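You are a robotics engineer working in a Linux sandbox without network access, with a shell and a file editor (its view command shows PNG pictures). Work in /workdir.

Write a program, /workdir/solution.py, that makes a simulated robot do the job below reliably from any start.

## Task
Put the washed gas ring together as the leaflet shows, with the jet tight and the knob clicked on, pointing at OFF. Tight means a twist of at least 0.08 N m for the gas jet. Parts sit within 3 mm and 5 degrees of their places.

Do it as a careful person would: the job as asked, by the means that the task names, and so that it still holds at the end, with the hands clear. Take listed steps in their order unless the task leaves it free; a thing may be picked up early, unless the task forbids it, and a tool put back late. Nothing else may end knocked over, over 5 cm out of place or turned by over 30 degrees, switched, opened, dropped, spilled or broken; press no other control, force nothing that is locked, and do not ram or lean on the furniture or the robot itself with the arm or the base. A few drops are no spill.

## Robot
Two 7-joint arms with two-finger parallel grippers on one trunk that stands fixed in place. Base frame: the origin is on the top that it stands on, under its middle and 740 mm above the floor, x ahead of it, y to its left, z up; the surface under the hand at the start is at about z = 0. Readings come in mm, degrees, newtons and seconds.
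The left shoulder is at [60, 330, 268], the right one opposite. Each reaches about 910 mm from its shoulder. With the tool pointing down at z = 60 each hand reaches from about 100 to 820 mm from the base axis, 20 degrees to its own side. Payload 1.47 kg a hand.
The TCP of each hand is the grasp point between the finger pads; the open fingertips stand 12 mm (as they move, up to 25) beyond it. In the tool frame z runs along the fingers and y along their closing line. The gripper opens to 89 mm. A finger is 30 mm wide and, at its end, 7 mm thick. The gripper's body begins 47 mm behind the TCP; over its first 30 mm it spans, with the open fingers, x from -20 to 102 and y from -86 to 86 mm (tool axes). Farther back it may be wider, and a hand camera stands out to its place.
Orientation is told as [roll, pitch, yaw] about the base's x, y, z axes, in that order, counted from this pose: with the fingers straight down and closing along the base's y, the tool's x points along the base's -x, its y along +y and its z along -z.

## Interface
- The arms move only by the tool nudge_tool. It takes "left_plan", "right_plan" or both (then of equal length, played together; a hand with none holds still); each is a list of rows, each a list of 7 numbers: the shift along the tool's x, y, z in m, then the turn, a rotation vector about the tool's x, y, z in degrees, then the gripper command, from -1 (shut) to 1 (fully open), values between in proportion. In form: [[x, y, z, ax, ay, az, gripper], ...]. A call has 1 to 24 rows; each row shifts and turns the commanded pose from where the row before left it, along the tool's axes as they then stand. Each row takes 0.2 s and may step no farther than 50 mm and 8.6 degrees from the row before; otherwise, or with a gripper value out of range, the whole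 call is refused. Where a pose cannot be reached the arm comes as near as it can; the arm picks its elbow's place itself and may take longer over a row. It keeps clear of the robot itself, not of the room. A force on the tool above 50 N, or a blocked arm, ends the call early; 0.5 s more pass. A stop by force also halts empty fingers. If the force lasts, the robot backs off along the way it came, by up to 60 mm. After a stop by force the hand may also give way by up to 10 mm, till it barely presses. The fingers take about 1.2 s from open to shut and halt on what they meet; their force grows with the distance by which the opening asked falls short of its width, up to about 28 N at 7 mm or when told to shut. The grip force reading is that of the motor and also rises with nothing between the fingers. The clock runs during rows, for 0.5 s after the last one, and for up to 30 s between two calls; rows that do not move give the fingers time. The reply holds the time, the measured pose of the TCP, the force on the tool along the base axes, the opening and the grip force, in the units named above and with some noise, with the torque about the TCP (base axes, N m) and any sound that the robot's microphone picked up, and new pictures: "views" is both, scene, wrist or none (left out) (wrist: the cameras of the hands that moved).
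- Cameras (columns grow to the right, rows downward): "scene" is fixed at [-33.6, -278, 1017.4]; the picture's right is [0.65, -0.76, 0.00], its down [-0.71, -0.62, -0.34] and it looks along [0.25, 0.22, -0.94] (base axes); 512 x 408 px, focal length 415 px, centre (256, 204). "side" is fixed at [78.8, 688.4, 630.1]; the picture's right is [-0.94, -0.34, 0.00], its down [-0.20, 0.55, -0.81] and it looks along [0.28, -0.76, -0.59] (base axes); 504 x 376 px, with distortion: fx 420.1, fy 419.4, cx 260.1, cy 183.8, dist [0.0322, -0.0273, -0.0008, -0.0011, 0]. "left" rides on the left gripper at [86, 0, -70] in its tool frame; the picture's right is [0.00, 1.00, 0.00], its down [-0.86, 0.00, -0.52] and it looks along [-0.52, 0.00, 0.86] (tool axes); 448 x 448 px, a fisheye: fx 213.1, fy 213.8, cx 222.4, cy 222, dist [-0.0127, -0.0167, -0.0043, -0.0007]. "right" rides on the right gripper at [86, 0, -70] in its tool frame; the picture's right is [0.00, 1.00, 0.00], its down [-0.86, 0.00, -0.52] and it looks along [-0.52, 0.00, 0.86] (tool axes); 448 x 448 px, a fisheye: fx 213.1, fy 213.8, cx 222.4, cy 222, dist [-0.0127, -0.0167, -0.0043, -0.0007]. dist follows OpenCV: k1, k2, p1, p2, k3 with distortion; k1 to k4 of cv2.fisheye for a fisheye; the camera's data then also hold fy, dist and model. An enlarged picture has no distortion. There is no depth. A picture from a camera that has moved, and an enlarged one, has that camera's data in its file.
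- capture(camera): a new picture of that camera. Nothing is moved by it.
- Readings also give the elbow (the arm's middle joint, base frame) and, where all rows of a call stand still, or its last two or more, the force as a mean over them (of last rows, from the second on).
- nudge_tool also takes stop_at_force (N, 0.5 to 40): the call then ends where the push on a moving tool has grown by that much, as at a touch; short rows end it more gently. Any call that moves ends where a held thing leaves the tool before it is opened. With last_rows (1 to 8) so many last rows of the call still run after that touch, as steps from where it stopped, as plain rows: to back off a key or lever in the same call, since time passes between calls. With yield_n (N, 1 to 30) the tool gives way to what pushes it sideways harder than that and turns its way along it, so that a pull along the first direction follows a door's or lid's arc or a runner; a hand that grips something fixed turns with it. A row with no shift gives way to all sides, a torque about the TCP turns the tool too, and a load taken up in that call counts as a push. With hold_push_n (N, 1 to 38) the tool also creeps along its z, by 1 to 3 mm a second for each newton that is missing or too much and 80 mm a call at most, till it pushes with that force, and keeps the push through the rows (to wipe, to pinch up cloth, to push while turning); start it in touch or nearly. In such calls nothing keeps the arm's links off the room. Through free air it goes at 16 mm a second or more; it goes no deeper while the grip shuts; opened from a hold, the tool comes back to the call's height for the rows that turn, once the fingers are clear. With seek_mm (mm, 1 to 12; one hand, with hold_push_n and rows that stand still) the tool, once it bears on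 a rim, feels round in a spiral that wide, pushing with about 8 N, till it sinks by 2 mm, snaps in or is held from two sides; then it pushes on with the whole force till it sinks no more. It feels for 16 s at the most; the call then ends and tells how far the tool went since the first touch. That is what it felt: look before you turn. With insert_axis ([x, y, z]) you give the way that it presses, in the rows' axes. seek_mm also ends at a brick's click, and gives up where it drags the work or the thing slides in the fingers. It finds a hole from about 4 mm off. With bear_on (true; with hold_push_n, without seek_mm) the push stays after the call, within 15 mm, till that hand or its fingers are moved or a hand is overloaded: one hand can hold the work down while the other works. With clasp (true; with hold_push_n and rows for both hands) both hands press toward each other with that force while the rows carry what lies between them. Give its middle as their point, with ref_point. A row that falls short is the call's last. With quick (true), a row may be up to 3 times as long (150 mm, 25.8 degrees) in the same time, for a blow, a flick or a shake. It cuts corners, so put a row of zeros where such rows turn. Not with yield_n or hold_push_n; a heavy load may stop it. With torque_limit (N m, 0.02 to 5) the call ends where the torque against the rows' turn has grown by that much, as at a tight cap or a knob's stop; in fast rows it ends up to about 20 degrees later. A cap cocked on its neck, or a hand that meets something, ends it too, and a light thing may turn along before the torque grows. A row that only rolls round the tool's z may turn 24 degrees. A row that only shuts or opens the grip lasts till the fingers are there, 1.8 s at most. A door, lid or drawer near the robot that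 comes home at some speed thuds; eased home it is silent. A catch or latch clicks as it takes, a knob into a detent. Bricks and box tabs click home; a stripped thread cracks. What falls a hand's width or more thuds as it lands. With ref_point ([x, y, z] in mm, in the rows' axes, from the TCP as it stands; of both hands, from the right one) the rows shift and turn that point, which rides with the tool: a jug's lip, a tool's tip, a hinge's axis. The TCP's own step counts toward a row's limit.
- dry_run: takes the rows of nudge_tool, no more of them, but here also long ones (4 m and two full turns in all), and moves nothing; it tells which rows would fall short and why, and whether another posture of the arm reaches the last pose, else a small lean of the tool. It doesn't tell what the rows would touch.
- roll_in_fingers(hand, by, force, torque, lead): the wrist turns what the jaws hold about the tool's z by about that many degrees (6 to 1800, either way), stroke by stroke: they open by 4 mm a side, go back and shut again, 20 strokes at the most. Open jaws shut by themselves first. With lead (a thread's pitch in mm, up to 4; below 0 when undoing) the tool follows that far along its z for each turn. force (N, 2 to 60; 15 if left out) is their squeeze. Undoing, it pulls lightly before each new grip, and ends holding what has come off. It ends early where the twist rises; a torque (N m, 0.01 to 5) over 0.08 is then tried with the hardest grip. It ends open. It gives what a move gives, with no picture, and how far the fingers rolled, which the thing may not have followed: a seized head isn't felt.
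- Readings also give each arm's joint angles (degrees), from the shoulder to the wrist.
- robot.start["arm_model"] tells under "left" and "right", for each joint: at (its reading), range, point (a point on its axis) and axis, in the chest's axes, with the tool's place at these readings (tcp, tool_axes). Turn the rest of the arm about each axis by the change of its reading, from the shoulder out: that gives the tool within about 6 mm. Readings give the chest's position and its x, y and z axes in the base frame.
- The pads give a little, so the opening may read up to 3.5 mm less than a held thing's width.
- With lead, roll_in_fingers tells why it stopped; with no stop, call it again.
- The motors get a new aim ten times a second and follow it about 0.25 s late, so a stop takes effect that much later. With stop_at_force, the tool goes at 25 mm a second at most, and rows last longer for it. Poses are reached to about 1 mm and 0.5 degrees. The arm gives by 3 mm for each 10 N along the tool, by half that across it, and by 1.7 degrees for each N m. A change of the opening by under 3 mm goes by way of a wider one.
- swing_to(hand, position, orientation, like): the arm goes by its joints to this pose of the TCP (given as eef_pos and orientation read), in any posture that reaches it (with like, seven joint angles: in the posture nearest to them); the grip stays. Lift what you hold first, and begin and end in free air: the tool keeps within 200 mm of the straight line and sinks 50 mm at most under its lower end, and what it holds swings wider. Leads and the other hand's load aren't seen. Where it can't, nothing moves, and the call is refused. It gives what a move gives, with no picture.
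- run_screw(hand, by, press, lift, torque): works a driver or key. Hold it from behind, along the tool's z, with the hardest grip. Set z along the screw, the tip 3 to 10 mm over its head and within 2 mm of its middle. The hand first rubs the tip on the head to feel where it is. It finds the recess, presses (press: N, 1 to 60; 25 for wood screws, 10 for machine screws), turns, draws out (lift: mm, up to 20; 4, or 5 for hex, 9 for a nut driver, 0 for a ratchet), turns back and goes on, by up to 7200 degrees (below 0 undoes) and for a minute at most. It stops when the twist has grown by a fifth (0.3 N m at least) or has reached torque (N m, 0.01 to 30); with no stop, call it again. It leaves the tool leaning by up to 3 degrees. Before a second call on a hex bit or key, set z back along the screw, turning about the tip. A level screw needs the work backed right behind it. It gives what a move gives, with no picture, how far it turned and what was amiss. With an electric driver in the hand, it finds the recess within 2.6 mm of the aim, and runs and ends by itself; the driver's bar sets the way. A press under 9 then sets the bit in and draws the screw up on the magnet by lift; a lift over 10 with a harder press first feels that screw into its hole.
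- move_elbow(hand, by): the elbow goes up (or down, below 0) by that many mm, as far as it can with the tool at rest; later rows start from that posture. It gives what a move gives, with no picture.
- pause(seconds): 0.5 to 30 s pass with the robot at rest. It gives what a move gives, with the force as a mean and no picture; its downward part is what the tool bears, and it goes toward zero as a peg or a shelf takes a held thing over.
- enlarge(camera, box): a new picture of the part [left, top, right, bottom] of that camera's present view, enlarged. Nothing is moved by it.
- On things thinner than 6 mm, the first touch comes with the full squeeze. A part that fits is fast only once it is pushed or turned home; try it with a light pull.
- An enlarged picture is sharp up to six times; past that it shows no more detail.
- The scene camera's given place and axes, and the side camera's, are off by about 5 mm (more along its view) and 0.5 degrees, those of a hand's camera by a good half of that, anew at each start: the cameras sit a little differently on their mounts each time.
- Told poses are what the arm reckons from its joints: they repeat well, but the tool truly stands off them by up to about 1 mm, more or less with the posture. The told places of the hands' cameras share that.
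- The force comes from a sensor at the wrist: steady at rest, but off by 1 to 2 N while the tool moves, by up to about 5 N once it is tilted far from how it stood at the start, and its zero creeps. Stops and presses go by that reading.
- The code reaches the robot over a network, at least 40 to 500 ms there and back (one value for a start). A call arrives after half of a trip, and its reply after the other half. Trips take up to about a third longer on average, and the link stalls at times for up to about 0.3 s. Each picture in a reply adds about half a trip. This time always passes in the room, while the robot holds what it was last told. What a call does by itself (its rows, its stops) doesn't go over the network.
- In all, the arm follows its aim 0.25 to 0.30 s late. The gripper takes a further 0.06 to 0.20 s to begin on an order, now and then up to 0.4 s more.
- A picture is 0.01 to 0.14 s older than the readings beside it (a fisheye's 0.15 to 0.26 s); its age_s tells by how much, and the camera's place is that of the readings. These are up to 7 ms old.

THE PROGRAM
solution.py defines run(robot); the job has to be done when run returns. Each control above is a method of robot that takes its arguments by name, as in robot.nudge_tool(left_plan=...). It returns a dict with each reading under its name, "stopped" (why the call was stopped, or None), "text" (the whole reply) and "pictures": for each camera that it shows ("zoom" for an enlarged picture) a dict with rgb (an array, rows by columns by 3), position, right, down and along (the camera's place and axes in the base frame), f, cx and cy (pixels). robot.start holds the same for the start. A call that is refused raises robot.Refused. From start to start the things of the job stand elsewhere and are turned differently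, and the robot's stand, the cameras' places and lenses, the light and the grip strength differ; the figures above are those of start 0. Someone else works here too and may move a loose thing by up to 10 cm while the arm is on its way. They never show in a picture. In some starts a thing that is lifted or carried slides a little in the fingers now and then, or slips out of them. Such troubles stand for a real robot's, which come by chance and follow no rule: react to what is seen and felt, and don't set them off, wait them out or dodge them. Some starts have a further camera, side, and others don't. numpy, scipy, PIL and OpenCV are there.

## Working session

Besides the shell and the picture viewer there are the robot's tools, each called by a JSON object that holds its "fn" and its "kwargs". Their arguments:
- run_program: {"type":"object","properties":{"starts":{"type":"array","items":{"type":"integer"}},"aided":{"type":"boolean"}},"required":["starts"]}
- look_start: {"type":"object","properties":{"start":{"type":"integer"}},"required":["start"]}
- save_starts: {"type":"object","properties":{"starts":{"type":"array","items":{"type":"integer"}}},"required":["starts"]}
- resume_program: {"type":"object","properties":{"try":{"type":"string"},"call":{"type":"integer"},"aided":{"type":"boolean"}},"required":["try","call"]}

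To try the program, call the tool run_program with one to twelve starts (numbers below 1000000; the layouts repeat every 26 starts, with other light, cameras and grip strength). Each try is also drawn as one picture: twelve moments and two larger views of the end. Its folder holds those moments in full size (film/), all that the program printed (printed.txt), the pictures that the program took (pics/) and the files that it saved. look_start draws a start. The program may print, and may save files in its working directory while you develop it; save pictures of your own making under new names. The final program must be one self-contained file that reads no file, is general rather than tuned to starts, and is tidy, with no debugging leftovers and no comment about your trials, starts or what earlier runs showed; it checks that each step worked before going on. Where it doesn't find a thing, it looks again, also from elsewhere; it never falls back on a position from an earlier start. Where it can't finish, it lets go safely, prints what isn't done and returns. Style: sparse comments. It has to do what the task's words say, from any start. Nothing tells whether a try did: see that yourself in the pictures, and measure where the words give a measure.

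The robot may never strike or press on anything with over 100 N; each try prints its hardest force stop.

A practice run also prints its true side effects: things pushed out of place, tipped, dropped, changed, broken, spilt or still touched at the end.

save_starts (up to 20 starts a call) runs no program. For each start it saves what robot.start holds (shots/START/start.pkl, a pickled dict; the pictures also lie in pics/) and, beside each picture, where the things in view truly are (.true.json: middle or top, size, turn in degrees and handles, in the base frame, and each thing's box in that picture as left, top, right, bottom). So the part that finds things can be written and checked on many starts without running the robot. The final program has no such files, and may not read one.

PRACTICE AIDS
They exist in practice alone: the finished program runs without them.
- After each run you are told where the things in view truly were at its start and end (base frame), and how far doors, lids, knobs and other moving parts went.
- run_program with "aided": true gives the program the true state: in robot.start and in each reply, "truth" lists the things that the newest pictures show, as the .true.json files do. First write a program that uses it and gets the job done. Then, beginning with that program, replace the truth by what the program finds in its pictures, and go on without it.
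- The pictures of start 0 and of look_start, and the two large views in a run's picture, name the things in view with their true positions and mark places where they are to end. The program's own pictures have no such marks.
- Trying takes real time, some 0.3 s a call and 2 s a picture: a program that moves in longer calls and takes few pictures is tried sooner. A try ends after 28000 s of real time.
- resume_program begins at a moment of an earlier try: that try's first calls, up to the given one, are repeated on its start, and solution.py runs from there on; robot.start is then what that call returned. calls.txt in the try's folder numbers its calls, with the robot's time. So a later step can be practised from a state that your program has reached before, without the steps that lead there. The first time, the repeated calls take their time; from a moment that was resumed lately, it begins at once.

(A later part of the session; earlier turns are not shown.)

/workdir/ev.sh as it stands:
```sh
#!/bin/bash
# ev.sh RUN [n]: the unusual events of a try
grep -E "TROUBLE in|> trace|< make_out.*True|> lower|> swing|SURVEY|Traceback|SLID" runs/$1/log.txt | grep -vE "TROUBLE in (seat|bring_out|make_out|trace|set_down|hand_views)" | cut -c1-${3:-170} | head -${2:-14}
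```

```bash
cd /workdir && ./ev.sh 032_start165 60 200; echo; ./ev.sh 032_start170 40 200; echo; ./ev.sh 032_start153 40 200; ./ev.sh 032_start166 40 200 | tail -5
```

```text
[131  328.2] > lower mixing tube[378.29  67.14  10.68  -0.13  -0.11 100.02] .
[151  351.8]    SLID mixing tube [ 0.01 -0.06 -1.96] 0 True
[220  446.8] ! TROUBLE in insert the right arm was stopped (stopped in row 10 (right hand): the held thing left the tool; the commanded pose is now the measured one)
[223  450.5] > trace ring cover[ 365.26 -264.95  107.17   -0.      0.11   19.8 ]
[232  462.2] SURVEY ring cover [ 365.28 -264.95  113.67] 30 3 29s best [(3.9, [386.0, -301.0, 81.0]), (3.3, [396.0, -293.0, 93.0])] truth []
[241  491.1] SURVEY ring cover [ 365.28 -264.95    0.  ] 200 3 38s best [(17.0, [346.0, -341.0, 9.0]), (15.0, [346.0, -343.0, 7.0])] truth []
[251  518.8] SURVEY ring cover [ 345.84 -340.91    8.9 ] 30 3 38s best [(19.1, [346.0, -344.0, 6.0]), (16.5, [346.0, -344.0, 8.0])] truth []
[251  518.8] < make_out ring cover[ 344.88 -342.2     0.      0.      0.     -5.71] = True
[264  558.1]    SLID ring cover [0. 0. 0.] 0 False
[264  558.1] ! TROUBLE in take the ring cover sits badly in the fingers
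[270  573.9] ! TROUBLE in take the ring cover is not where it was
[276  582.9]    SLID ring cover [0. 0. 0.] 0 False
[276  582.9] > lower ring cover[380.12  66.7    9.72   0.06  -0.28  19.79] .
[279  593.2] > trace ring cover[379.32  67.2   -3.78   0.06  -0.28  19.79]
[288  605.7] SURVEY ring cover [379.3   67.19   0.  ] 200 3 32s best [(5.1, [339.0, 264.0, 18.0]), (4.9, [342.0, 258.0, 24.0])] truth []
[300  642.9] SURVEY ring cover [338.61 264.33  18.5 ] 30 3 31s best [(7.6, [345.0, 247.0, 8.0]), (6.3, [340.0, 261.0, 38.0])] truth []
[309  668.2] SURVEY ring cover [379.3   67.19   2.72] 30 3 22s best [(3.8, [378.0, 106.0, 47.0]), (3.6, [390.0, 82.0, 40.0])] truth []
[319  695.9] SURVEY ring cover [533.49  -1.99  63.04] 30 3 28s best [(6.5, [561.0, -8.0, 44.0]), (5.8, [565.0, -1.0, 50.0])] truth []
[328  724.2] SURVEY ring cover [291.98 154.83   0.  ] 200 3 70s best [(8.0, [234.0, 257.0, 17.0]), (7.2, [345.0, 248.0, 36.0])] truth []
[342  751.4] SURVEY ring cover [233.66 256.57  16.87] 30 3 43s best [(8.1, [234.0, 249.0, 11.0]), (7.8, [236.0, 251.0, 18.0])] truth []
[353  788.1] SURVEY ring cover [471.98 154.83   0.  ] 200 3 30s best [(7.6, [342.0, 252.0, 25.0]), (7.5, [343.0, 251.0, 25.0])] truth []
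[360  814.8] SURVEY ring cover [462.04 265.16   8.88] 30 2 16s best [(6.4, [456.0, 267.0, 9.0]), (6.0, [451.0, 260.0, 17.0])] truth []
[367  835.6] SURVEY ring cover [552.92 262.45  16.08] 30 2 14s best [(7.8, [559.0, 267.0, 9.0]), (7.7, [558.0, 267.0, 3.0])] truth []
[376  855.7] SURVEY ring cover [291.98 -65.17   0.  ] 200 3 23s best [(3.4, [206.0, -117.0, 49.0]), (3.3, [233.0, 80.0, 50.0])] truth []
[386  880.1] SURVEY ring cover [ 205.62 -117.17   49.29] 30 3 18s best [(3.9, [200.0, -108.0, 49.0]), (3.8, [229.0, -131.0, 52.0])] truth []
[396  906.2] SURVEY ring cover [232.75  80.43  49.84] 30 3 21s best [(3.9, [211.0, 103.0, 40.0]), (3.6, [205.0, 94.0, 50.0])] truth []
[406  932.5] SURVEY ring cover [373.37  53.75  61.29] 30 3 20s best [(3.7, [375.0, 79.0, 40.0]), (3.7, [371.0, 68.0, 44.0])] truth []
[415  955.6] SURVEY ring cover [471.98 -65.17   0.  ] 200 3 23s best [(5.8, [566.0, 4.0, 35.0]), (5.5, [566.0, 6.0, 31.0])] truth []
[426  987.9] SURVEY ring cover [566.03   4.01  35.44] 30 3 34s best [(6.4, [561.0, -1.0, 50.0]), (6.1, [560.0, -1.0, 50.0])] truth []
[436 1015.4] SURVEY ring cover [ 542.07 -140.68   86.04] 30 3 21s best [(6.3, [540.0, -166.0, 55.0]), (6.2, [539.0, -175.0, 59.0])] truth []
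[454 1042.3] SURVEY ring cover [111.98 154.83   0.  ] 200 3 23s best [(7.6, [234.0, 264.0, 17.0]), (7.3, [234.0, 244.0, 31.0])] truth []
[469 1052.2] SURVEY ring cover [ 87.57 313.99  47.44] 30 1 13s best [] truth []
[478 1065.5] SURVEY ring cover [111.98 -65.17   0.  ] 200 3 15s best [(8.5, [-2.0, -2.0, 16.0]), (7.2, [-4.0, 5.0, 18.0])] truth []
[485 1080.0] SURVEY ring cover [-1.51 -2.32 16.1 ] 30 2 10s best [(7.5, [-6.0, 0.0, 7.0]), (6.9, [0.0, 0.0, 19.0])] truth []
[494 1100.0] SURVEY ring cover [ 291.98 -285.17    0.  ] 200 3 20s best [(16.2, [346.0, -334.0, 7.0]), (14.3, [346.0, -334.0, 7.0])] truth []
[504 1125.6] SURVEY ring cover [ 346.24 -334.      6.5 ] 30 3 21s best [(17.4, [346.0, -334.0, 9.0]), (15.3, [346.0, -334.0, 9.0])] truth []
[504 1125.6] < make_out ring cover[ 345.37 -333.76    0.      0.      0.     -2.76] = True
[517 1159.3]    SLID ring cover [-1.26 -1.34 -4.15] 7 True
[523 1166.7] > trace ring cover[ 346.27 -332.17   54.08   -6.85    1.     -1.82]
[532 1179.2] SURVEY ring cover [ 346.4  -331.39    0.  ] 200 3 20s best [(17.4, [346.0, -331.0, 9.0]), (15.2, [346.0, -331.0, 11.0])] truth []
[541 1201.3] SURVEY ring cover [ 346.4  -331.39    8.9 ] 30 3 23s best [(17.3, [349.0, -331.0, 11.0]), (15.0, [346.0, -331.0, 9.0])] truth []
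[541 1201.3] < make_out ring cover[ 347.26 -330.65    2.55   -3.8    -0.16    0.71] = True
[555 1241.3]    SLID ring cover [-1.87 -2.69 -2.79] 10 True
[559 1251.3]    SLID ring cover [-0.24  0.44 -1.98] 7 True
[559 1251.3] > lower ring cover[378.92  67.23  10.18  -6.11   1.95  19.52] .
[562 1258.9] > trace ring cover[380.16  67.34   0.5   -6.41   1.94  19.51]
[572 1274.2] SURVEY ring cover [380.26  68.09   6.95] 30 3 15s best [(22.3, [380.0, 70.0, 9.0]), (19.8, [380.0, 68.0, 7.0])] truth []
[572 1274.2] < make_out ring cover[380.96  69.21   0.     0.     0.    20.22] = True
[634 1355.4]    SLID flame cap [-0.64 -1.68 -0.99] 0 True
[638 1361.1] > lower flame cap[378.15  67.17   9.72  -0.47   0.45  -0.04] .
[709 1459.0]    SLID pot support [ 1.77 -1.85  0.33] 0 True
[713 1467.9]    SLID pot support [-0.72  0.95 -5.29] 0 True

[188  383.4] ! TROUBLE in take the inner crown is not where it was
[210  412.1] > lower inner crown[214.76 162.81   9.9    0.17  -0.03  39.86] .
[228  432.7] ! TROUBLE in insert the right arm was stopped (stopped in row 12 (right hand): the held thing left the tool; the commanded pose is now the measured one)
[231  436.6] > trace inner crown[351.69   0.44 116.63   0.14   0.07  18.16]
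[241  451.1] SURVEY inner crown [351.72   0.43 124.63] 30 3 26s best [(2.8, [335.0, 4.0, 114.0]), (2.7, [334.0, 2.0, 115.0])] truth []
[250  473.7] SURVEY inner crown [351.72   0.43   0.  ] 200 3 65s best [(4.3, [507.0, 27.0, 42.0]), (4.2, [506.0, 25.0, 43.0])] truth []
[259  508.9] SURVEY inner crown [507.19  27.05  41.78] 30 3 41s best [(4.4, [510.0, 16.0, 35.0]), (4.0, [528.0, -1.0, 65.0])] truth []
[270  538.6] SURVEY inner crown [523.05  14.62  63.57] 30 3 38s best [(3.7, [526.0, 11.0, 58.0]), (3.4, [508.0, 19.0, 25.0])] truth []
[281  573.1] SURVEY inner crown [507.52 123.19  32.64] 30 3 30s best [(3.9, [527.0, 120.0, 67.0]), (3.5, [507.0, 120.0, 37.0])] truth []
[290  597.0] SURVEY inner crown [421.58  84.87   0.  ] 200 3 42s best [(4.8, [505.0, 20.0, 42.0]), (4.4, [527.0, 8.0, 60.0])] truth []
[299  629.5] SURVEY inner crown [511.   -33.52  35.04] 30 3 32s best [(4.4, [504.0, -34.0, 16.0]), (4.3, [510.0, -33.0, 30.0])] truth []
[309  657.7] SURVEY inner crown [241.58  84.87   0.  ] 200 3 44s best [(13.5, [145.0, 135.0, 25.0]), (12.7, [144.0, 136.0, 24.0])] truth []
[322  695.8] SURVEY inner crown [144.86 135.11  24.98] 30 3 82s best [(12.8, [145.0, 135.0, 25.0]), (12.1, [145.0, 135.0, 25.0])] truth []
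[322  695.8] < make_out inner crown[145.51 143.11  25.01  79.33  56.24 -66.11] = True
[339  732.2] > lower inner crown[ 217.45  164.7    20.84   31.97    4.4  -137.48] .
[342  738.2] > trace inner crown[ 217.26  164.78   10.24   31.96    4.43 -137.38]
[352  754.0] SURVEY inner crown [214.27 163.2   17.49] 30 3 13s best [(21.4, [218.0, 166.0, 8.0]), (20.4, [217.0, 166.0, 8.0])] truth []
[352  754.0] < make_out inner crown[217.66 165.18   0.     0.     0.     5.89] = True
[395  811.3] > lower flame cap[ 380.7  -207.21    9.54    0.05    0.04 -119.97] .
[535 1019.1]    SLID pot support [-0.18 -1.56 -0.14] 1 True
[565 1058.3]    SLID gas knob [ 0.38 -0.04 -4.16] 1 True

[ 95  272.2] > lower mixing tube[199.01  96.15  10.4    0.15  -0.07  40.19] .
[227  435.6]    SLID flame cap [ -1.21  -1.73 -10.25] 3 True
[230  437.5] ! TROUBLE in insert the right arm was stopped (stopped in row 3 (right hand): the held thing left the tool; the commanded pose is now the measured one)
[233  441.6] > trace flame cap[ 176.04 -151.11   11.13    0.95    2.76   -0.18]
[242  453.1] SURVEY flame cap [ 176.39 -151.23   18.52] 30 3 25s best [(17.6, [175.0, -153.0, 12.0]), (17.4, [175.0, -154.0, 6.0])] truth []
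[242  453.1] < make_out flame cap[ 175.55 -153.57    0.      0.      0.    104.41] = True
[259  478.5]    SLID flame cap [ 0.14  0.15 -2.27] 0 True
[279  510.1] ! TROUBLE in take the pot support has slipped out of the fingers
[282  513.8] > trace pot support[ 374.17 -343.98   42.21   -0.94    0.65   98.81]
[291  524.2] SURVEY pot support [ 370.49 -320.66   76.8 ] 30 3 85s best [(5.6, [369.0, -314.0, 22.0]), (5.0, [370.0, -313.0, 23.0])] truth []
[291  524.2] < make_out pot support[ 375.78 -353.53   34.83  -63.58   53.39   83.75] = True
[307  570.8] ! TROUBLE in insert the right arm was stopped (stopped in row 8 (right hand): the held thing left the tool; the commanded pose is now the measured one)
[310  574.1] > trace pot support[ 377.05 -357.11   51.97  -38.14   31.61   93.68]
[319  585.7] SURVEY pot support [ 370.36 -316.84    0.  ] 200 3 90s best [(4.4, [320.0, -458.0, 17.0]), (4.3, [323.0, -467.0, 5.0])] truth []
[328  627.2] SURVEY pot support [ 320.21 -457.9    17.03] 30 3 99s best [(4.0, [317.0, -451.0, 15.0]), (3.9, [323.0, -455.0, 16.0])] truth []
[337  656.3] SURVEY pot support [ 370.36 -316.84   61.29] 30 3 46s best [(5.5, [369.0, -313.0, 22.0]), (4.2, [372.0, -313.0, 30.0])] truth []
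[337  656.3] < make_out pot support[ 375.53 -353.4    34.94  -63.     53.97   83.01] = True
[447  836.6]    SLID pot support [ 0.25 -1.66  0.56] 1 True
[452  841.0]    SLID pot support [-0.19 -0.37 -6.08] 1 True
[476  873.4] > lower gas knob[273.14 195.89   9.88   0.    -0.06  39.86] .
[473  805.2] SURVEY pot support [ 355.37 -512.78    0.  ] 200 3 71s best [(6.9, [325.0, -578.0, 8.0]), (6.6, [325.0, -576.0, 4.0])] truth []
[482  845.6] SURVEY pot support [ 324.81 -578.22    8.05] 30 3 32s best [(7.4, [325.0, -578.0, 7.0]), (6.7, [327.0, -574.0, 8.0])] truth []
[482  845.6] < make_out pot support[ 318.25 -618.61    6.41  -36.86   43.94   73.54] = True
[519  900.7]    SLID pot support [ 0.28  2.01 -1.56] 0 True
[551  940.2] > lower gas knob[281.94 -68.86  10.46   0.1   -0.03  39.96] .
```

```bash
cd /workdir && cat src/e_job.py
```

```text
# ---------------------------------------------------------------- grips

# The fingers close along y on `width`, and open by `gap` on each side. A grip with a y takes a round part by its wall.
Grip = namedtuple("Grip", "x y z width gap roll turns")
ROUND = range(0, 360, 15)
GRIPS = {  # for fitting a part; z is the height of the fingertips
    DISH: Grip(0, 63.1, 7, 6, 7, -16, ROUND),
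    JET: Grip(0, 0, 3, 17.6, 8, 0, ROUND),
    TUBE: Grip(0, 0, 8, 28, 8, 0, ROUND),
    HEAD: Grip(0, 0, 14.5, 40, 3.5, 0, ROUND),
    RING: Grip(0, 43.9, 7, 16, 6, 0, ROUND),
    COVER: Grip(0, 42.7, 4.5, 22.6, 5, 0, ROUND),
    CROWN: Grip(0, 0, 10.5, 50, 6, 0, ROUND),
    CAP: Grip(0, 0, 6.5, 54, 6, 0, ROUND),
    SUPPORT: Grip(8, 0, 50, 10, 8, 0, (0, 180)),
    KNOB: Grip(0, 0, 13.5, 11.6, 8, 0, (0, 180)),
}
PINCHES = {  # for moving a part, however it lies; z is the height of the middle of the touch
    DISH: [Grip(0, 64.9, 13, 6, 7, -16, ROUND)],
    JET: [Grip(0, 0, z, 17.6, 6, 0, ROUND) for z in (7.5, 11)],
    TUBE: [Grip(0, 0, z, 28, 6, 0, ROUND) for z in (13, 22)],
    HEAD: [Grip(0, 0, z, 40, 3.5, 0, ROUND) for z in (19.5, 3)],
    RING: [Grip(0, 44.5, 6, 15, 6, 0, ROUND)],
    COVER: [Grip(0, 43.5, 8.5, 21.5, 6, 0, ROUND)],
    CROWN: [Grip(0, 0, 8, 50, 5, 0, ROUND)],
    CAP: [Grip(0, 0, 10.4, 54, 5, 0, ROUND)],
    KNOB: [Grip(0, 0, 5.3, 36, 5, 0, ROUND), Grip(0, 0, 19.5, 11.6, 6, 0, (0, 180))],
    SUPPORT: [Grip(23, 0, 66, 62, 5, 0, (90, 270)), Grip(0, 0, 35, 70, 5, 90, (0, 180)),
              *[Grip(0, 0, z, 16, 5, 0, (90, 270)) for z in (14, 36)],
              *[Grip(x, 0, z, 10, 6, 0, (0, 180)) for x, z in ((8, 60), (0, 25), (35, 65))]],
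}
LEANS = [(0, 0), (15, 0), (15, 8), (25, 0), (35, 0), (45, 0), (52, 1.5), (58, 3.5)]
# From a tilt up to this, a part that is let go falls upright.
RIGHTS_ITSELF = {DISH: 60, JET: 25, TUBE: 20, HEAD: 75, RING: 75, COVER: 75, CROWN: 55, CAP: 75, KNOB: 45, SUPPORT: 3}


def grip_frames(grip):
    for yaw, flip in product(grip.turns, (0, 180) if grip.y else (0,)):
        yield shift(grip.x) @ turn(z=yaw) @ shift(0, grip.y, grip.z) @ turn(x=grip.roll) @ turn(z=flip)


def fingers(grip, lean=0.0, back=0.0):
    """The tool's pose in a frame whose floor the lowest corner of the fingertips touches."""
    corner = 15.5 * np.sin(np.radians(abs(lean)))
    tips = shift(np.sign(lean) * (back - corner), 0, corner) @ turn(y=lean)
    return tips @ shift(z=tip_depth(grip.width)) @ DOWN


def opening(grip):
    return grip.width + 2 * grip.gap


def drawn_back(tool, by):
    """The tool raised as steeply as it can be with its pads staying in their planes."""
    way = np.array([0, 0, 1]) - tool[2, 1] * tool[:3, 1]
    return shift(*by * way / np.linalg.norm(way)) @ tool


def insertable(grasp):
    """Whether a support that is held like this can be stood in a socket."""
    return lowest(hand_shape(20, True), grasp) > 21 and tilt(grasp @ DOWN) < 50


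def laid_down(part, grip, grasp):
    """The pose on the table, as near to upright as the hand allows, of a part that is held like this."""
    axis = np.r_[grasp[:2, 1], 0] / (np.linalg.norm(grasp[:2, 1]) + 1e-9)
    if part is SUPPORT:
        poses = [turn(x=90), turn(x=-90)]
    else:
        angles = [*range(0, RIGHTS_ITSELF[part] + 1, 5), *([90] if part in (JET, TUBE, CROWN, KNOB) else []), 180]
        poses = [turn(*axis * angle * side) for angle in angles for side in (1, -1)]
    for pose in poses:
        pose = shift(z=-lowest(part, pose)) @ pose
        if tilt(pose @ grasp @ DOWN) < 72:
            gap = max(2 - lowest(hand_shape(opening(grip), True), pose @ grasp), 0)
            if gap < 4 + tilt(pose) / 10:
                return shift(z=gap) @ pose
    return None


def pinches(part, pose, outward):
    """(cost, grip, grasp) for the ways to take a part as it lies; those that let it be stood upright are cheapest."""
    up = np.r_[0.05 * outward[:2] / np.linalg.norm(outward[:2]), 1] @ pose[:3, :3]
    for grip in PINCHES[part]:
        for frame in grip_frames(grip):
            frame = turn(z=bearing(up)) @ frame if grip.turns is ROUND else frame
            x, slope, z = (pose @ frame)[2, :3]
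            frame = frame @ turn(y=np.degrees(np.arctan2(x, z)))
            for depth, (lean, back), side in product((2.5, 4, 5.5, 7, 9), LEANS, (1, -1)) if abs(slope) < 0.8 else ():
                grasp = frame @ shift(z=-depth) @ fingers(grip, side * lean, back)
                if lowest(hand_shape(opening(grip), True), pose @ grasp) < 0.8 or (lean, side) == (0, -1):
                    continue
                cost = (tilt(pose @ grasp @ DOWN) / 26) ** 2 + (6 / depth) ** 2 + 4 * abs(slope)
                if part is SUPPORT and insertable(grasp):
                    yield cost + (tilt(grasp @ DOWN) / 26) ** 2, grip, grasp
                elif (end := laid_down(part, grip, grasp)) is not None:
                    share = tilt(end) / RIGHTS_ITSELF[part]
                    cost += (tilt(end @ grasp @ DOWN) / 30) ** 2 + lowest(part, end) / 3
                    yield cost + (5 * share if share < 1.01 else 20 + tilt(end) / 8), grip, grasp


# ---------------------------------------------------------------- the job

# A part goes `depth` deep into its seat, is pressed on towards `beyond` past it, and is let go `short` of it.
Step = namedtuple("Step", "part seat depth short beyond", defaults=(0, 5))
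LEAFLET = [
    Step(DISH, shift(z=58), 6),
    Step(JET, shift(z=64), 10, short=4),
    Step(TUBE, shift(z=64), 19),
    Step(HEAD, shift(z=74), 20),
    Step(RING, shift(z=87), 6),
    Step(COVER, shift(z=94.5), 5),
    Step(CROWN, shift(z=92), 6, short=3.8, beyond=-3.8),  # any lower, the opening fingers would lift the cover
    Step(CAP, shift(z=102), 6),
    *[Step(SUPPORT, socket @ SAG, 19) for socket in SOCKETS],
    Step(KNOB, SPINDLE @ shift(z=2), 12),
]
FLAT = (2, 2, 0.01, 0.01, 0.01, 2)
COLUMN = np.concatenate([Shape("column").circle(30, z).points / (30, 30, 1) for z in range(10, 340, 15)])
ARM_BASE = COLUMN * np.where(COLUMN[:, 2:] < 45, (84, 84, 1), (65, 65, 1))


def square(centre, half, z=0.0):
    return grid([-half, -half, z], [half, half, z], 2 * half) + (*centre[:2], 0)


def alike(a, b, within):
    return np.abs(untwist(inverse(a) @ b)).max() < within


class Thing:
    """A part and where it is; it moves with its parent, which is another thing or an arm."""

    def __init__(self, part, local=None, parent=None):
        self.part, self.local, self.parent = part, local, parent
        self.lost, self.fallen, self.grip = parent is None, False, None

    @property
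    def pose(self):
        if self.parent is None:
            return self.local
        return None if self.parent.pose is None else self.parent.pose @ self.local

    def put(self, pose, parent=None):
        self.local, self.parent = pose if parent is None else inverse(parent.pose) @ pose, parent
        self.lost = False

    def drop(self):
        """From now on it may lie anywhere and any way up."""
        self.put(self.pose)
        self.lost = self.fallen = True

    @property
    def points(self):
        return carry(self.pose, self.part.hull)

    @property
    def middle(self):
        return carry(self.pose, self.part.middle)


class Job:
    def __init__(self, robot):
        readings = dict(robot.start)
        self.robot = robot
        self.arms = [Arm(robot, side, readings) for side in ("right", "left")]
        self.body, self.holder = Thing(BODY), Thing(HOLDER)
        self.things = [self.body, self.holder, *[Thing(SUPPORT, slot @ SAG, self.holder) for slot in SLOTS]]
        self.things += [Thing(step.part) for step in LEAFLET if step.part is not SUPPORT]
        self.done, self.bare, self.tried = [], [], []
        self.scene_fix = np.eye(4)

    # -------- the room

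    def others(self, thing):
        return [other for other in self.things if other is not thing and other.pose is not None]

    def known(self, thing):
        """(shape, pose) pairs of all that stands on the table but this thing."""
        return [(other.part, other.pose) for other in self.others(thing)] + [(STAND, self.body.pose)]

    def terrain(self, thing):
        return np.concatenate([carry(pose, shape.hull) for shape, pose in self.known(thing)])

    def obstacles(self, thing):
        bases = [ARM_BASE + (*arm.shoulder[:2], 0) for arm in self.arms]
        return np.concatenate([self.terrain(thing), *bases, COLUMN * (30, 30, 1)])

    def is_free(self, thing, pose):
        """Whether the thing could stand there: ahead of the robot's post, off the gas ring and in no other thing."""
        x, y = (inverse(self.body.pose) @ pose)[:2, 3]
        return pose[0, 3] > -20 and not (-142 < x < 98 and abs(y) < 102) and self.could_rest(thing, pose)

    def could_rest(self, thing, pose, gap=4):
        """Whether the thing would lie on something, or within the gap of it, and in nothing."""
        def sunk(z):
            points = carry(shift(z=z) @ pose, thing.part.hull)
            inside = [other.part.solid(carry(inverse(other.pose), points)) for other in others]
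            return np.any([points[:, 2] < 0, *inside], 0).mean()

        others = [other for other in self.others(thing) if other.parent is not thing]
        return sunk(2.5) < 0.08 and any(sunk(-z) > 0 for z in range(0, gap + 1, 2))

    def berths(self, thing, parent):
        """The empty seats in the holder or the body that the thing could stand in, if it is a support."""
        seats = SOCKETS if parent is self.body else [slot @ turn(z=yaw) for slot, yaw in product(SLOTS, (0, 180))]
        taken = [other.local for other in self.others(thing) if other.parent is parent and other.part is SUPPORT]
        return [seat @ SAG for seat in seats if thing.part is SUPPORT and all(apart(seat, pose) > 20 for pose in taken)]

    def height(self):
        """The TCP's height at which the hand and its load pass over everything."""
        top, hang = 85, 35
        for thing in self.others(None):
            if thing.parent is self.arm:
                hang = max(hang, self.arm.pose[2, 3] - thing.points[:, 2].min())
            else:
                top = max(top, thing.points[:, 2].max())
        return top + hang + 15

    def bring(self, thing, goal):
        """Carries the held thing low, so that it doesn't fall far if it slips."""
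        arm = self.arm
        way = arm.low_route(goal, carry(thing.local, thing.part.hull), self.terrain(thing))
        arm.travel(goal, self.height(), way if arm.can_follow(way) else None)

    def choose(self, options, points):
        """The answer of the cheapest (cost, tool, opening, answer) that is clear of the points and in reach."""
        arm, roomy, refused = self.arm, [], []
        options = [(cost + arm.effort(tool), tool, *rest) for cost, tool, *rest in options]
        for cost, tool, width, answer in sorted(options, key=lambda option: option[0]):
            if np.isfinite(cost) and len(roomy) < 150:
                hand = hand_shape(width, True)
                room = clearance(hand, [drawn_back(tool, by) for by in (0, 12, 30, 60)], points)
                if room > 0.2 and lowest(hand, tool) > 0.5:
                    roomy.append((cost + 8 / room + 3 * sum(alike(tool, old, 20) for old in self.tried), tool, answer))
        for _, tool, answer in sorted(roomy, key=lambda option: option[0]):
            if len(refused) < 25 and not any(alike(tool, bad, 6) for bad in refused):
                if arm.can_follow([*arm.route(drawn_back(tool, 55), self.height()), tool]):
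                    return answer
                refused.append(tool)
        return None

    # -------- looking

    def view(self, thing, margin):
        points = thing.points
        view = self.arm.look(np.concatenate([points + offset for offset in square((0, 0), margin)]))
        view.hiding += [(other.part, other.pose) for other in self.others(thing) if apart(other.pose, thing.pose) < 220]
        return view

    def scene_views(self):
        for arm in self.arms:
            arm.park()
        whole = View(self.robot.capture(camera="scene")["pictures"]["scene"])
        if self.body.pose is None:
            return [(whole, (400, 0), 500)]
        whole.pose, views = self.scene_fix @ whole.pose, []
        for centre in grid([-250, -265], [40, 265], 300) + self.body.pose[:2, 3]:
            views.append((View(enlarged(self.robot, "scene", whole, square(centre, 190)), whole.pose), centre, 230))
        return views

    def hand_views(self, centre, count=1, half=150, z=0.0):
        """Views of what lies round the centre from a hand's camera, each from another side."""
        views = []
        for arm in self.arms:
            aims = [(back / 60, shift(*centre[:2], 250) @ turn(z=yaw) @ shift(-back) @ DOWN)
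                    for yaw in range(0, 360, 30) for back in (30, 80, 130, 180)]
            aims = [(cost + arm.effort(aim), aim) for cost, aim in aims
                    if np.hypot(*aim[:2, 3]) > 170 and arm.polar(aim)[0] > 200 and 40 < aim[0, 3] < 560]
            for cost, aim in sorted(aims, key=lambda item: item[0]):
                if np.isfinite(cost) and all(apart(aim @ arm.lens, view.pose) > 140 for view in views):
                    if arm is not self.arm or arm.parked:
                        self.use(arm)
                    with suppress(OutOfReach):
                        if arm.can_follow(arm.route(aim, 250)):
                            arm.asked = FULL_OPENING
                            arm.travel(aim, 250)
                            views.append(arm.look(square(centre, half, z)))
                if len(views) == count:
                    return views
            if len(views) > 1:
                break
        return views

    def places(self, near):
        """Places to look from that cover the bench, the nearest first."""
        middle = (400, -100) if self.body.pose is None else self.body.pose[:2, 3]
        return sorted(grid([-300, -330], [60, 330], 220) + middle, key=lambda place: np.linalg.norm(place - near[:2]))

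    def recognise(self, thing, views):
        """Takes the best sighting on the table as the thing's place."""
        part, sure = thing.part, 0.43 if thing in (self.body, self.holder) else 0.5
        if thing is self.holder:
            part = make_holder([other.local for other in self.things if other.parent is thing])
        fits = [found for view, centre, radius in views for found in spot(view, part, centre, radius)]
        for pose, score, *_ in sorted(fits, key=lambda found: -found.score):
            if score > sure and (thing is self.body or self.is_free(thing, pose)):
                thing.put(pose)
                return True
        return False

    def search(self, things):
        """Looks for upright things where they were, from the scene camera, and then from place to place."""
        were = [thing.pose[:2, 3] for thing in things if thing.pose is not None]
        for place in [*were, None, *self.places(self.arms[0].shoulder)]:
< truncated lines 309-399 >
... pose @ inverse(level(thing.pose)) @ thing.pose, FLAT, 3))
        found = max(fits, key=lambda found: found.score)
        if found.score < 0.3:
            (thing.parent or thing).lost = True
            raise Trouble(f"the {thing.part.name} is not where it was")
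        thing.put(found.pose, thing.parent)

    def holds(self, thing):
        return thing.parent is self.arm and self.arm.width > max(thing.grip.width - 5, 2)

    def inspect_load(self, thing):
        """Measures how the thing sits in the fingers, where it may have slid or swung; False if it can't."""
        if not self.holds(thing):
            raise Trouble(f"the {thing.part.name} has slipped out of the fingers")
        view, pads = self.view(thing, 10), self.arm.pose @ shift(z=tip_depth(thing.grip.width) - 4)
        best, found = -np.inf, None
        for swing, drop in product((0, -7, 7, -15, 15, -25, 25), (0, 2, 4, 6, 8, 11, 14)):
            if swing and found.score > 0.62:
                break
            start = pads @ turn(y=swing) @ inverse(pads) @ shift(z=-drop) @ thing.pose
            other = fit([view], thing.part, start, (2, 2, 1, 2, 2, 2), 4)
            rating = other.score - 0.02 * (drop > 0) - 0.007 * tilt(inverse(thing.pose) @ other.pose)
            if rating > best:
                best, found = rating, other
        if found.score > 0.36:
            thing.put(found.pose, self.arm)
        return found.score > 0.36

    def fits_seat(self, part, pose, step):
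        off = inverse(self.body.pose @ step.seat) @ pose
        low = off[2, 3] < (1.6 if part in (JET, KNOB) else 2.8)
        straight = tilt(off) < 4 and (not part.spin or abs(bearing(off[:2, 0])) < 4.5)
        return low and straight and np.hypot(*off[:2, 3]) < 2.8

    def is_seated(self, thing, step):
        part, seat = thing.part, self.body.pose @ step.seat
        thing.put(seat if part.spin else seat @ turn(z=bearing(thing.pose[:2, 0])), self.body)
        view = self.view(thing, 10)
        found = fit([view], part, thing.pose, (1, 1, 2, 2, 2, 3), 4)
        marked = part is not KNOB or alike(turned_to_mark(view, found.pose), found.pose, 15)
        return found.score > 0.4 and marked and self.fits_seat(part, found.pose, step)

    # -------- handling

    def take(self, thing, ways, points):
        """Picks the thing up in one of the (cost, grip, grasp) ways, clear of the points; False if this arm can't."""
        arm = self.arm
        for _ in range(3):
            was = thing.pose
            own = thing.points if thing.fallen else np.zeros((0, 3))
            way = self.choose([(cost, was @ grasp, opening(grip), (grip, grasp)) for cost, grip, grasp in ways],
                              np.r_[points, own])
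            if way is None:
                return False
            thing.grip, grasp = way
            arm.asked = opening(thing.grip)
            arm.travel(drawn_back(was @ grasp, 55), self.height())
            self.sight(thing, 20)
            if alike(was, thing.pose, 6) and arm.can_follow([thing.pose @ grasp]):
                break
        else:
            return False
        clear = min(thing.points[:, 2].max() - lowest(hand_shape(arm.asked), thing.pose @ grasp) + 5, 40)
        arm.follow([drawn_back(thing.pose @ grasp, by) for by in (55, clear)])
        self.sight(thing)
        goal = thing.pose @ grasp
        self.tried.append(goal)
        arm.follow([drawn_back(goal, clear)])
        if arm.feel(goal, 8, 2.5) or not alike(arm.pose, goal, 2.5) and arm.feel(goal, 8, 45):
            raise Trouble(f"the fingers met something over the {thing.part.name}")
        arm.grip(0)
        if not max(thing.grip.width - 5, 2) < arm.width < thing.grip.width + 2.5:
            raise Trouble(f"the fingers missed the {thing.part.name}")
        if thing.parent is None and not thing.fallen:
            self.bare.append(thing.pose)
        lift = 30 if thing.parent else 10
        thing.put(thing.pose, arm)
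        arm.follow([shift(z=lift) @ arm.aim], 10)
        if not self.inspect_load(thing):
            raise Trouble(f"the {thing.part.name} sits badly in the fingers")
        return True

    def release(self, thing, parent):
        arm = self.arm
        arm.grip(thing.grip.width + min(2 * thing.grip.gap, 7))
        thing.put(thing.pose, parent)
        thing.fallen = False
        away = arm.aim @ shift(z=-70) if 30 < tilt(thing.pose) < 80 else shift(z=40) @ arm.aim
        arm.play(arm.rows([away], 15))

    def insert(self, thing, parent, seats, depth, short=0, beyond=5):
        """Lowers the held thing into one of the parent's (cost, seat) pairs."""
        arm = self.arm

        def goal(seat, above):
            return shift(z=above) @ parent.pose @ seat @ inverse(thing.local)

        def stuck():
            return thing.pose[2, 3] > (parent.pose @ seat)[2, 3] + short + 1.5

        options = [(cost, goal(seat, short + 3), thing.grip.width + 6, seat) for cost, seat in seats]
        seat = self.choose(options, self.obstacles(thing))
        if seat is None:
            raise OutOfReach(f"the arm cannot bring the {thing.part.name} to its place")
        self.bring(thing, goal(seat, depth + 12))
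        for _ in range(3):
            self.sight(parent, 5 if parent is self.body else 20)
            if not self.inspect_load(thing):
                break
            arm.follow([goal(seat, depth + 12)])
            if not arm.feel(goal(seat, depth + 3), 8):
                arm.feel(goal(seat, -beyond), 8, 1.0)
            if stuck() and self.inspect_load(thing) and stuck():
                arm.push(12, seek_mm=3)
                if beyond < 0:
                    arm.rise(max(goal(seat, short)[2, 3] - arm.aim[2, 3], 0))
            if not self.holds(thing):
                break
            if not stuck() or self.inspect_load(thing) and not stuck():
                return
            arm.follow([shift(z=goal(seat, depth + 12)[2, 3] - arm.aim[2, 3]) @ arm.aim], 10)
        raise Trouble(f"the {thing.part.name} does not go into its place")

    def tighten(self, thing):
        """Screws down the jet that stands on the stud; a grip that is high or askew is first taken anew."""
        arm, grip = self.arm, GRIPS[JET]
        thing.put(self.body.pose @ shift(z=66), self.body)
        for _ in range(4):
            place = arm.polar(thing.pose @ shift(z=grip.z) @ fingers(grip))
            goal = arm.unpolar([*place[:3], arm.polar(arm.pose)[3], 0, 0])
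            if not alike(arm.pose, goal, 3.5) or arm.width < 5:
                arm.grip(opening(grip))
                arm.travel(goal, self.height())
            stopped = arm.note(self.robot.roll_in_fingers(hand=arm.side, by=1800, force=15, torque=0.15, lead=1.0))
            if stopped and "torque" in stopped:
                return
        raise Trouble("the gas jet does not tighten")

    def click_on(self):
        if not self.arm.heard:
            self.arm.push(25)

    def finish(self, thing, step):
        """Makes a thing fast that is in its seat, lets go of it and checks it."""
        if thing.part is JET:
            self.tighten(thing)
        if thing.part is KNOB:
            self.click_on()
        self.release(thing, self.body)
        if not self.is_seated(thing, step):
            raise Trouble(f"the {thing.part.name} does not sit right")

    def free_spots(self, thing, margin):
        """(cost, pose) pairs of bare spots on the table where the main hand can take the thing from above."""
        tree, spots = cKDTree(self.obstacles(thing)[:, :2]), []
        known = [shift(*pose[:2, 3]) for pose in self.bare]
        for k, pose in enumerate(known + [self.body.pose @ shift(*p) for p in grid([-270, -280], [40, 280], 20)]):
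            room = tree.query(pose[:2, 3])[0] - thing.part.size
            if room > 15 and 270 < self.arms[0].polar(pose)[0] < 600 and np.hypot(*pose[:2, 3]) > 220:
                cost = apart(pose, thing.pose) / 300 + margin / min(room, 70) + (k >= len(known))
                spots.append((cost, shift(*pose[:2, 3])))
        picked = []
        for cost, pose in sorted(spots, key=lambda spot: spot[0]):
            if len(picked) < 8 and all(apart(pose, other) > 50 for _, other in picked):
                picked.append((cost, pose))
        return picked

    def hindrance(self, pose, points):
        """What it would cost the main hand to take a lying thing, leaning towards its top."""
        tool = shift(*pose[:2, 3], 15) @ turn(z=bearing(-pose[:2, 2])) @ turn(y=-55) @ shift(z=20) @ DOWN
        return min(self.arms[0].strain(tool), 10) + 10 * (clearance(hand_shape(60, True), [tool], points) < 5)

    def set_down(self, thing):
        """Puts the held thing, upright if the grip allows, where the main hand can take it from above."""
        arm, holder, part, grasp = self.arm, self.holder, thing.part, inverse(thing.local)
        if part is SUPPORT and insertable(grasp) and (not holder.lost or self.recognise(holder, self.scene_views())):
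            seats = [(-seat[1, 0] / 2 - self.arms[0].polar(holder.pose @ seat)[0] / 25, seat)
                     for seat in self.berths(thing, holder)]
            with suppress(OutOfReach):
                self.insert(thing, holder, seats, 20)
                return self.release(thing, holder)
        rest, points, options = laid_down(part, thing.grip, grasp), self.obstacles(thing), []
        if rest is None:
            rest = shift(z=-min(lowest(part, thing.pose), lowest(hand_shape(arm.width), arm.pose) - 2)) @ thing.pose
        rest = shift(*-carry(rest, part.middle)[:2]) @ rest
        lying = RIGHTS_ITSELF[part] + 1 < tilt(rest) < 120
        for (cost, place), yaw in product(self.free_spots(thing, 60 + 3 * tilt(rest)), range(0, 360, 20)):
            pose = place @ turn(z=yaw) @ rest
            cost += abs(wrap(arm.polar(pose @ grasp)[3] - arm.wound)) / 200
            cost += self.hindrance(pose, points) if lying else 0
            options.append((cost, pose @ grasp, thing.grip.width + 7, pose))
        pose = self.choose(options, points)
        if pose is not None:
            self.bring(thing, shift(z=10) @ pose @ grasp)
        self.lower(thing, self.inspect_load(thing))

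    def lower(self, thing, seen=False):
        """Lets the held thing down onto what lies under it."""
        arm = self.arm
        hand = hand_shape(thing.grip.width + 7, True)
        above = min(lowest(thing.part, thing.pose) + 4, lowest(hand, arm.pose) - 1)
        arm.feel(shift(z=-above) @ arm.aim, 5, 1.0 if above < 20 else 2.0)
        self.release(thing, None)
        if seen and tilt(thing.pose) < 6 and thing.pose[2, 3] < 3:
            thing.put(level(thing.pose, 0))
        else:
            thing.drop()

    def bring_out(self, thing):
        """Moves a thing that the main hand can't take for fitting, with another grip or with the other hand."""
        for arm in self.arms:
            self.use(arm)
            if self.take(thing, list(pinches(thing.part, thing.pose, thing.middle - arm.shoulder)), self.obstacles(thing)):
                return self.set_down(thing)
        raise Trouble(f"cannot reach the {thing.part.name}")

    def back_off(self, thing, again):
        """Clears the hand after a trouble, unless it holds the thing."""
        arm = self.arm
        if not self.holds(thing):
            if again or thing.parent in (arm, self.body):
                thing.drop()
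            (thing.parent or thing).lost = True
            if thing.grip and arm.width < opening(thing.grip) - 1:
                arm.grip(max(arm.width + 6, opening(thing.grip)))
        arm.play(arm.rows([drawn_back(arm.aim, 30)], 15))
        arm.raise_elbow()

    def fitting_ways(self, thing, step):
        """(cost, grip, grasp) for the ways to take the thing for its seat."""
        grip, seat, ways = GRIPS[step.part], self.body.pose @ step.seat, []
        for k, frame in enumerate(grip_frames(grip)):
            grasp = frame @ fingers(grip)
            cost = self.arms[0].strain(seat @ grasp) + 3.5 * k * (step.part is SUPPORT) if step.part.spin else 0
            if tilt(thing.pose) < 40:
                ways.append((cost + tilt(thing.pose @ grasp @ DOWN) / 10, grip, grasp))
        return ways

    def attempt(self, thing, step):
        """Fits the thing, or brings it one move nearer to that; tells whether it is fitted."""
        if self.holds(thing):
            self.set_down(thing)
        self.search([other for other in self.things if other.lost and not other.fallen])
        if thing.lost:
            self.trace(thing)
        self.use(self.arms[0])
        if thing.part is JET and np.linalg.norm(thing.pose[:3, 3] - carry(self.body.pose, (0, 0, 66))) < 4:
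            self.finish(thing, step)
        elif thing.part is not KNOB and self.fits_seat(thing.part, thing.pose, step):
            thing.put(thing.pose, self.body)
        elif self.take(thing, self.fitting_ways(thing, step), self.obstacles(thing)):
            self.arm.heard.clear()
            seats = [(0, step.seat @ turn(z=yaw)) for yaw in ((0,) if thing.part.spin else ROUND)]
            self.insert(thing, self.body, seats, *step[2:])
            self.finish(thing, step)
        else:
            self.bring_out(thing)
        return thing.parent is self.body

    def fit_part(self, step):
        spare = [thing for thing in self.things if thing.part is step.part and thing not in self.done]
        thing, troubles = max(spare, key=lambda thing: self.arms[0].polar(thing.pose)[0]), []
        self.tried.clear()
        if thing.parent is self.holder and len(spare) == len(SLOTS):
            self.holder.lost = True
        for _ in range(15):
            try:
                if self.attempt(thing, step):
                    return self.done.append(thing)
            except Trouble as trouble:
                self.back_off(thing, str(trouble) in troubles)
                troubles.append(str(trouble))
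        raise Hopeless(troubles[-1] if troubles else f"cannot stand the {step.part.name} upright")

    def work(self):
        self.search([self.body])
        self.arms.sort(key=lambda arm: np.linalg.norm(arm.shoulder[:2] - self.body.pose[:2, 3]))
        self.use(self.arms[0])
        self.search([thing for thing in self.things if thing.lost])
        for step in LEAFLET:
            self.fit_part(step)

    def leave(self):
        for thing in self.things:
            if self.holds(thing):
                try:
                    self.set_down(thing)
                except Trouble:
                    self.lower(thing)
        for arm in self.arms:
            with suppress(Trouble):
                arm.park()


def run(robot):
    job = Job(robot)
    try:
        job.work()
    except (Trouble, Hopeless, robot.Refused) as trouble:
        print(f"Stopped: {trouble}. Not fitted:", ", ".join(step.part.name for step in LEAFLET[len(job.done):]))
    else:
        print("The gas ring is together.")
    job.leave()
```

```bash
cd /workdir && sed -n 305,402p src/e_job.py
```

```text
    def search(self, things):
        """Looks for upright things where they were, from the scene camera, and then from place to place."""
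        were = [thing.pose[:2, 3] for thing in things if thing.pose is not None]
        for place in [*were, None, *self.places(self.arms[0].shoulder)]:
            if not things:
                return
            views = self.scene_views() if place is None else [(view, place, 200) for view in self.hand_views(place)]
            things = [thing for thing in things if not self.recognise(thing, views)]
        if things:
            raise Trouble("cannot find the " + " or the ".join(thing.part.name for thing in things))

    def survey(self, thing, centre, radius):
        """Views of a place from three sides, and the (evidence, pose) pairs for the thing lying there."""
        views = self.hand_views(centre, 3, min(radius + thing.part.size, 150), centre[2])
        for view in views:
            view.hiding += self.known(thing)
        return views, rummage(views, thing.part, centre, radius, self.terrain(thing)) if len(views) > 1 else []

    def make_out(self, thing, likely):
        """Takes a close look for a fallen thing near a pose, and notes its own pose if it is there."""
        views, found = self.survey(thing, carry(likely, thing.part.middle), 30)
        berths = [(parent, parent.pose @ seat) for parent in (self.holder, self.body)
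                  for seat in self.berths(thing, parent) if apart(parent.pose @ seat, likely) < 80]
        for pose in settle(views, thing.part, [pose for _, pose in found[:5] + berths] + [likely]) if found else ():
            for parent, berth in berths:
                if alike(pose, berth, 10):
                    thing.put(berth, parent)
                    thing.fallen = False
                    return True
            if self.could_rest(thing, pose):
                thing.fallen = tilt(pose) > 3 or pose[2, 3] > 2
                thing.put(pose if thing.fallen else level(pose, 0))
                return True
        return False

    def trace(self, thing):
        """Finds a fallen thing: where it was, round about, and then all over the bench."""
        last, tried = thing.pose, []

        def found_at(pose):
            middle = carry(pose, thing.part.middle)
            if any(np.linalg.norm(middle - old) < 25 for old in tried):
                return False
            tried.append(middle)
            return self.make_out(thing, pose)

        if self.could_rest(thing, last, 15) and found_at(last):
            return
        for place in [thing.middle[:2], *self.places(thing.middle)]:
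            likely = [pose for evidence, pose in self.survey(thing, np.r_[place, 0], 200)[1][:4] if evidence > 2.8]
            if any(map(found_at, [*likely[:2], last, *likely[2:]])):
                return
        raise Hopeless(f"cannot find the {thing.part.name}")

    def use(self, arm):
        """Gives the bench to this arm; the first time, its camera is calibrated on the body."""
        for other in self.arms:
            if other is not arm:
                other.park()
        self.arm = arm
        arm.raise_elbow()
        if not arm.calibrated and not self.body.lost:
            self.calibrate()

    def calibrate(self):
        arm, views = self.arm, []
        arm.asked = FULL_OPENING
        for k, wrist in enumerate((50, 115, 180, 245, 310)[::1 if arm.wound < 180 else -1]):
            place = arm.polar(self.body.pose @ shift(-20, 45 * (-1) ** k, max(170, self.height())))
            arm.travel(arm.unpolar([min(place[0], 620), *place[1:3], wrist, 0, 0]), place[2])
            views.append(arm.look(carry(self.body.pose, square((-20, 0), 100, 58))))
            views[-1].hiding += [(other.part, other.pose) for other in self.done]
        rough = [pose for _, pose in find(views[0], BODY, self.body.pose[:2, 3], 80, most=2)]
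        starts = [pose @ shift(z=z) @ turn(z=a) for pose, z, a in product(rough, range(-12, 13, 4), range(-2, 3))]
        fits = [fit(views[:1], BODY, pose, (4, 4, 3, 0.5, 0.5, 1), 8) for pose in starts]
        first = max(fits, key=lambda found: found.score, default=Fit(self.body.pose, 0, 0, []))
        fits = [fit([view], BODY, level(first.pose), (5, 5, 2, 0.5, 0.5, 1), 14) for view in views]
        fits = [found for found in fits if found.score > max(0.45, 0.8 * first.score)]
        if len(fits) < 3:
            raise Trouble("cannot make out the gas ring's body")
        correction, pose = calibrate(fits, level(first.pose, 0))
        arm.lens, arm.calibrated = arm.lens @ correction, True
        self.scene_fix = shift(*(pose - self.body.pose)[:2, 3]) @ self.scene_fix
        self.body.put(pose)
        arm.raise_elbow()

    def sight(self, thing, doubt=5):
        """Refines the place of a thing that is under the hand."""
        view = self.view(thing, doubt + 3)
        fits = [fit([view], thing.part, thing.pose, (0.7, 0.7, 0.7, 1, 1, 1) if thing.fallen else FLAT, 5)]
        if doubt > 5 and not thing.fallen:
            turns = bearing(thing.pose[:2, 0]) + (np.arange(-6, 7, 3) if len(thing.part.turns) > 1 else np.zeros(1))
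            for _, pose in find(view, thing.part, thing.pose[:2, 3], doubt, thing.pose[2, 3], turns, 1):
                pose = turned_to_mark(view, pose) if thing.part is KNOB else pose
                fits.append(fit([view], thing.part, pose @ inverse(level(thing.pose)) @ thing.pose, FLAT, 3))
        found = max(fits, key=lambda found: found.score)
        if found.score < 0.3:
            (thing.parent or thing).lost = True
```

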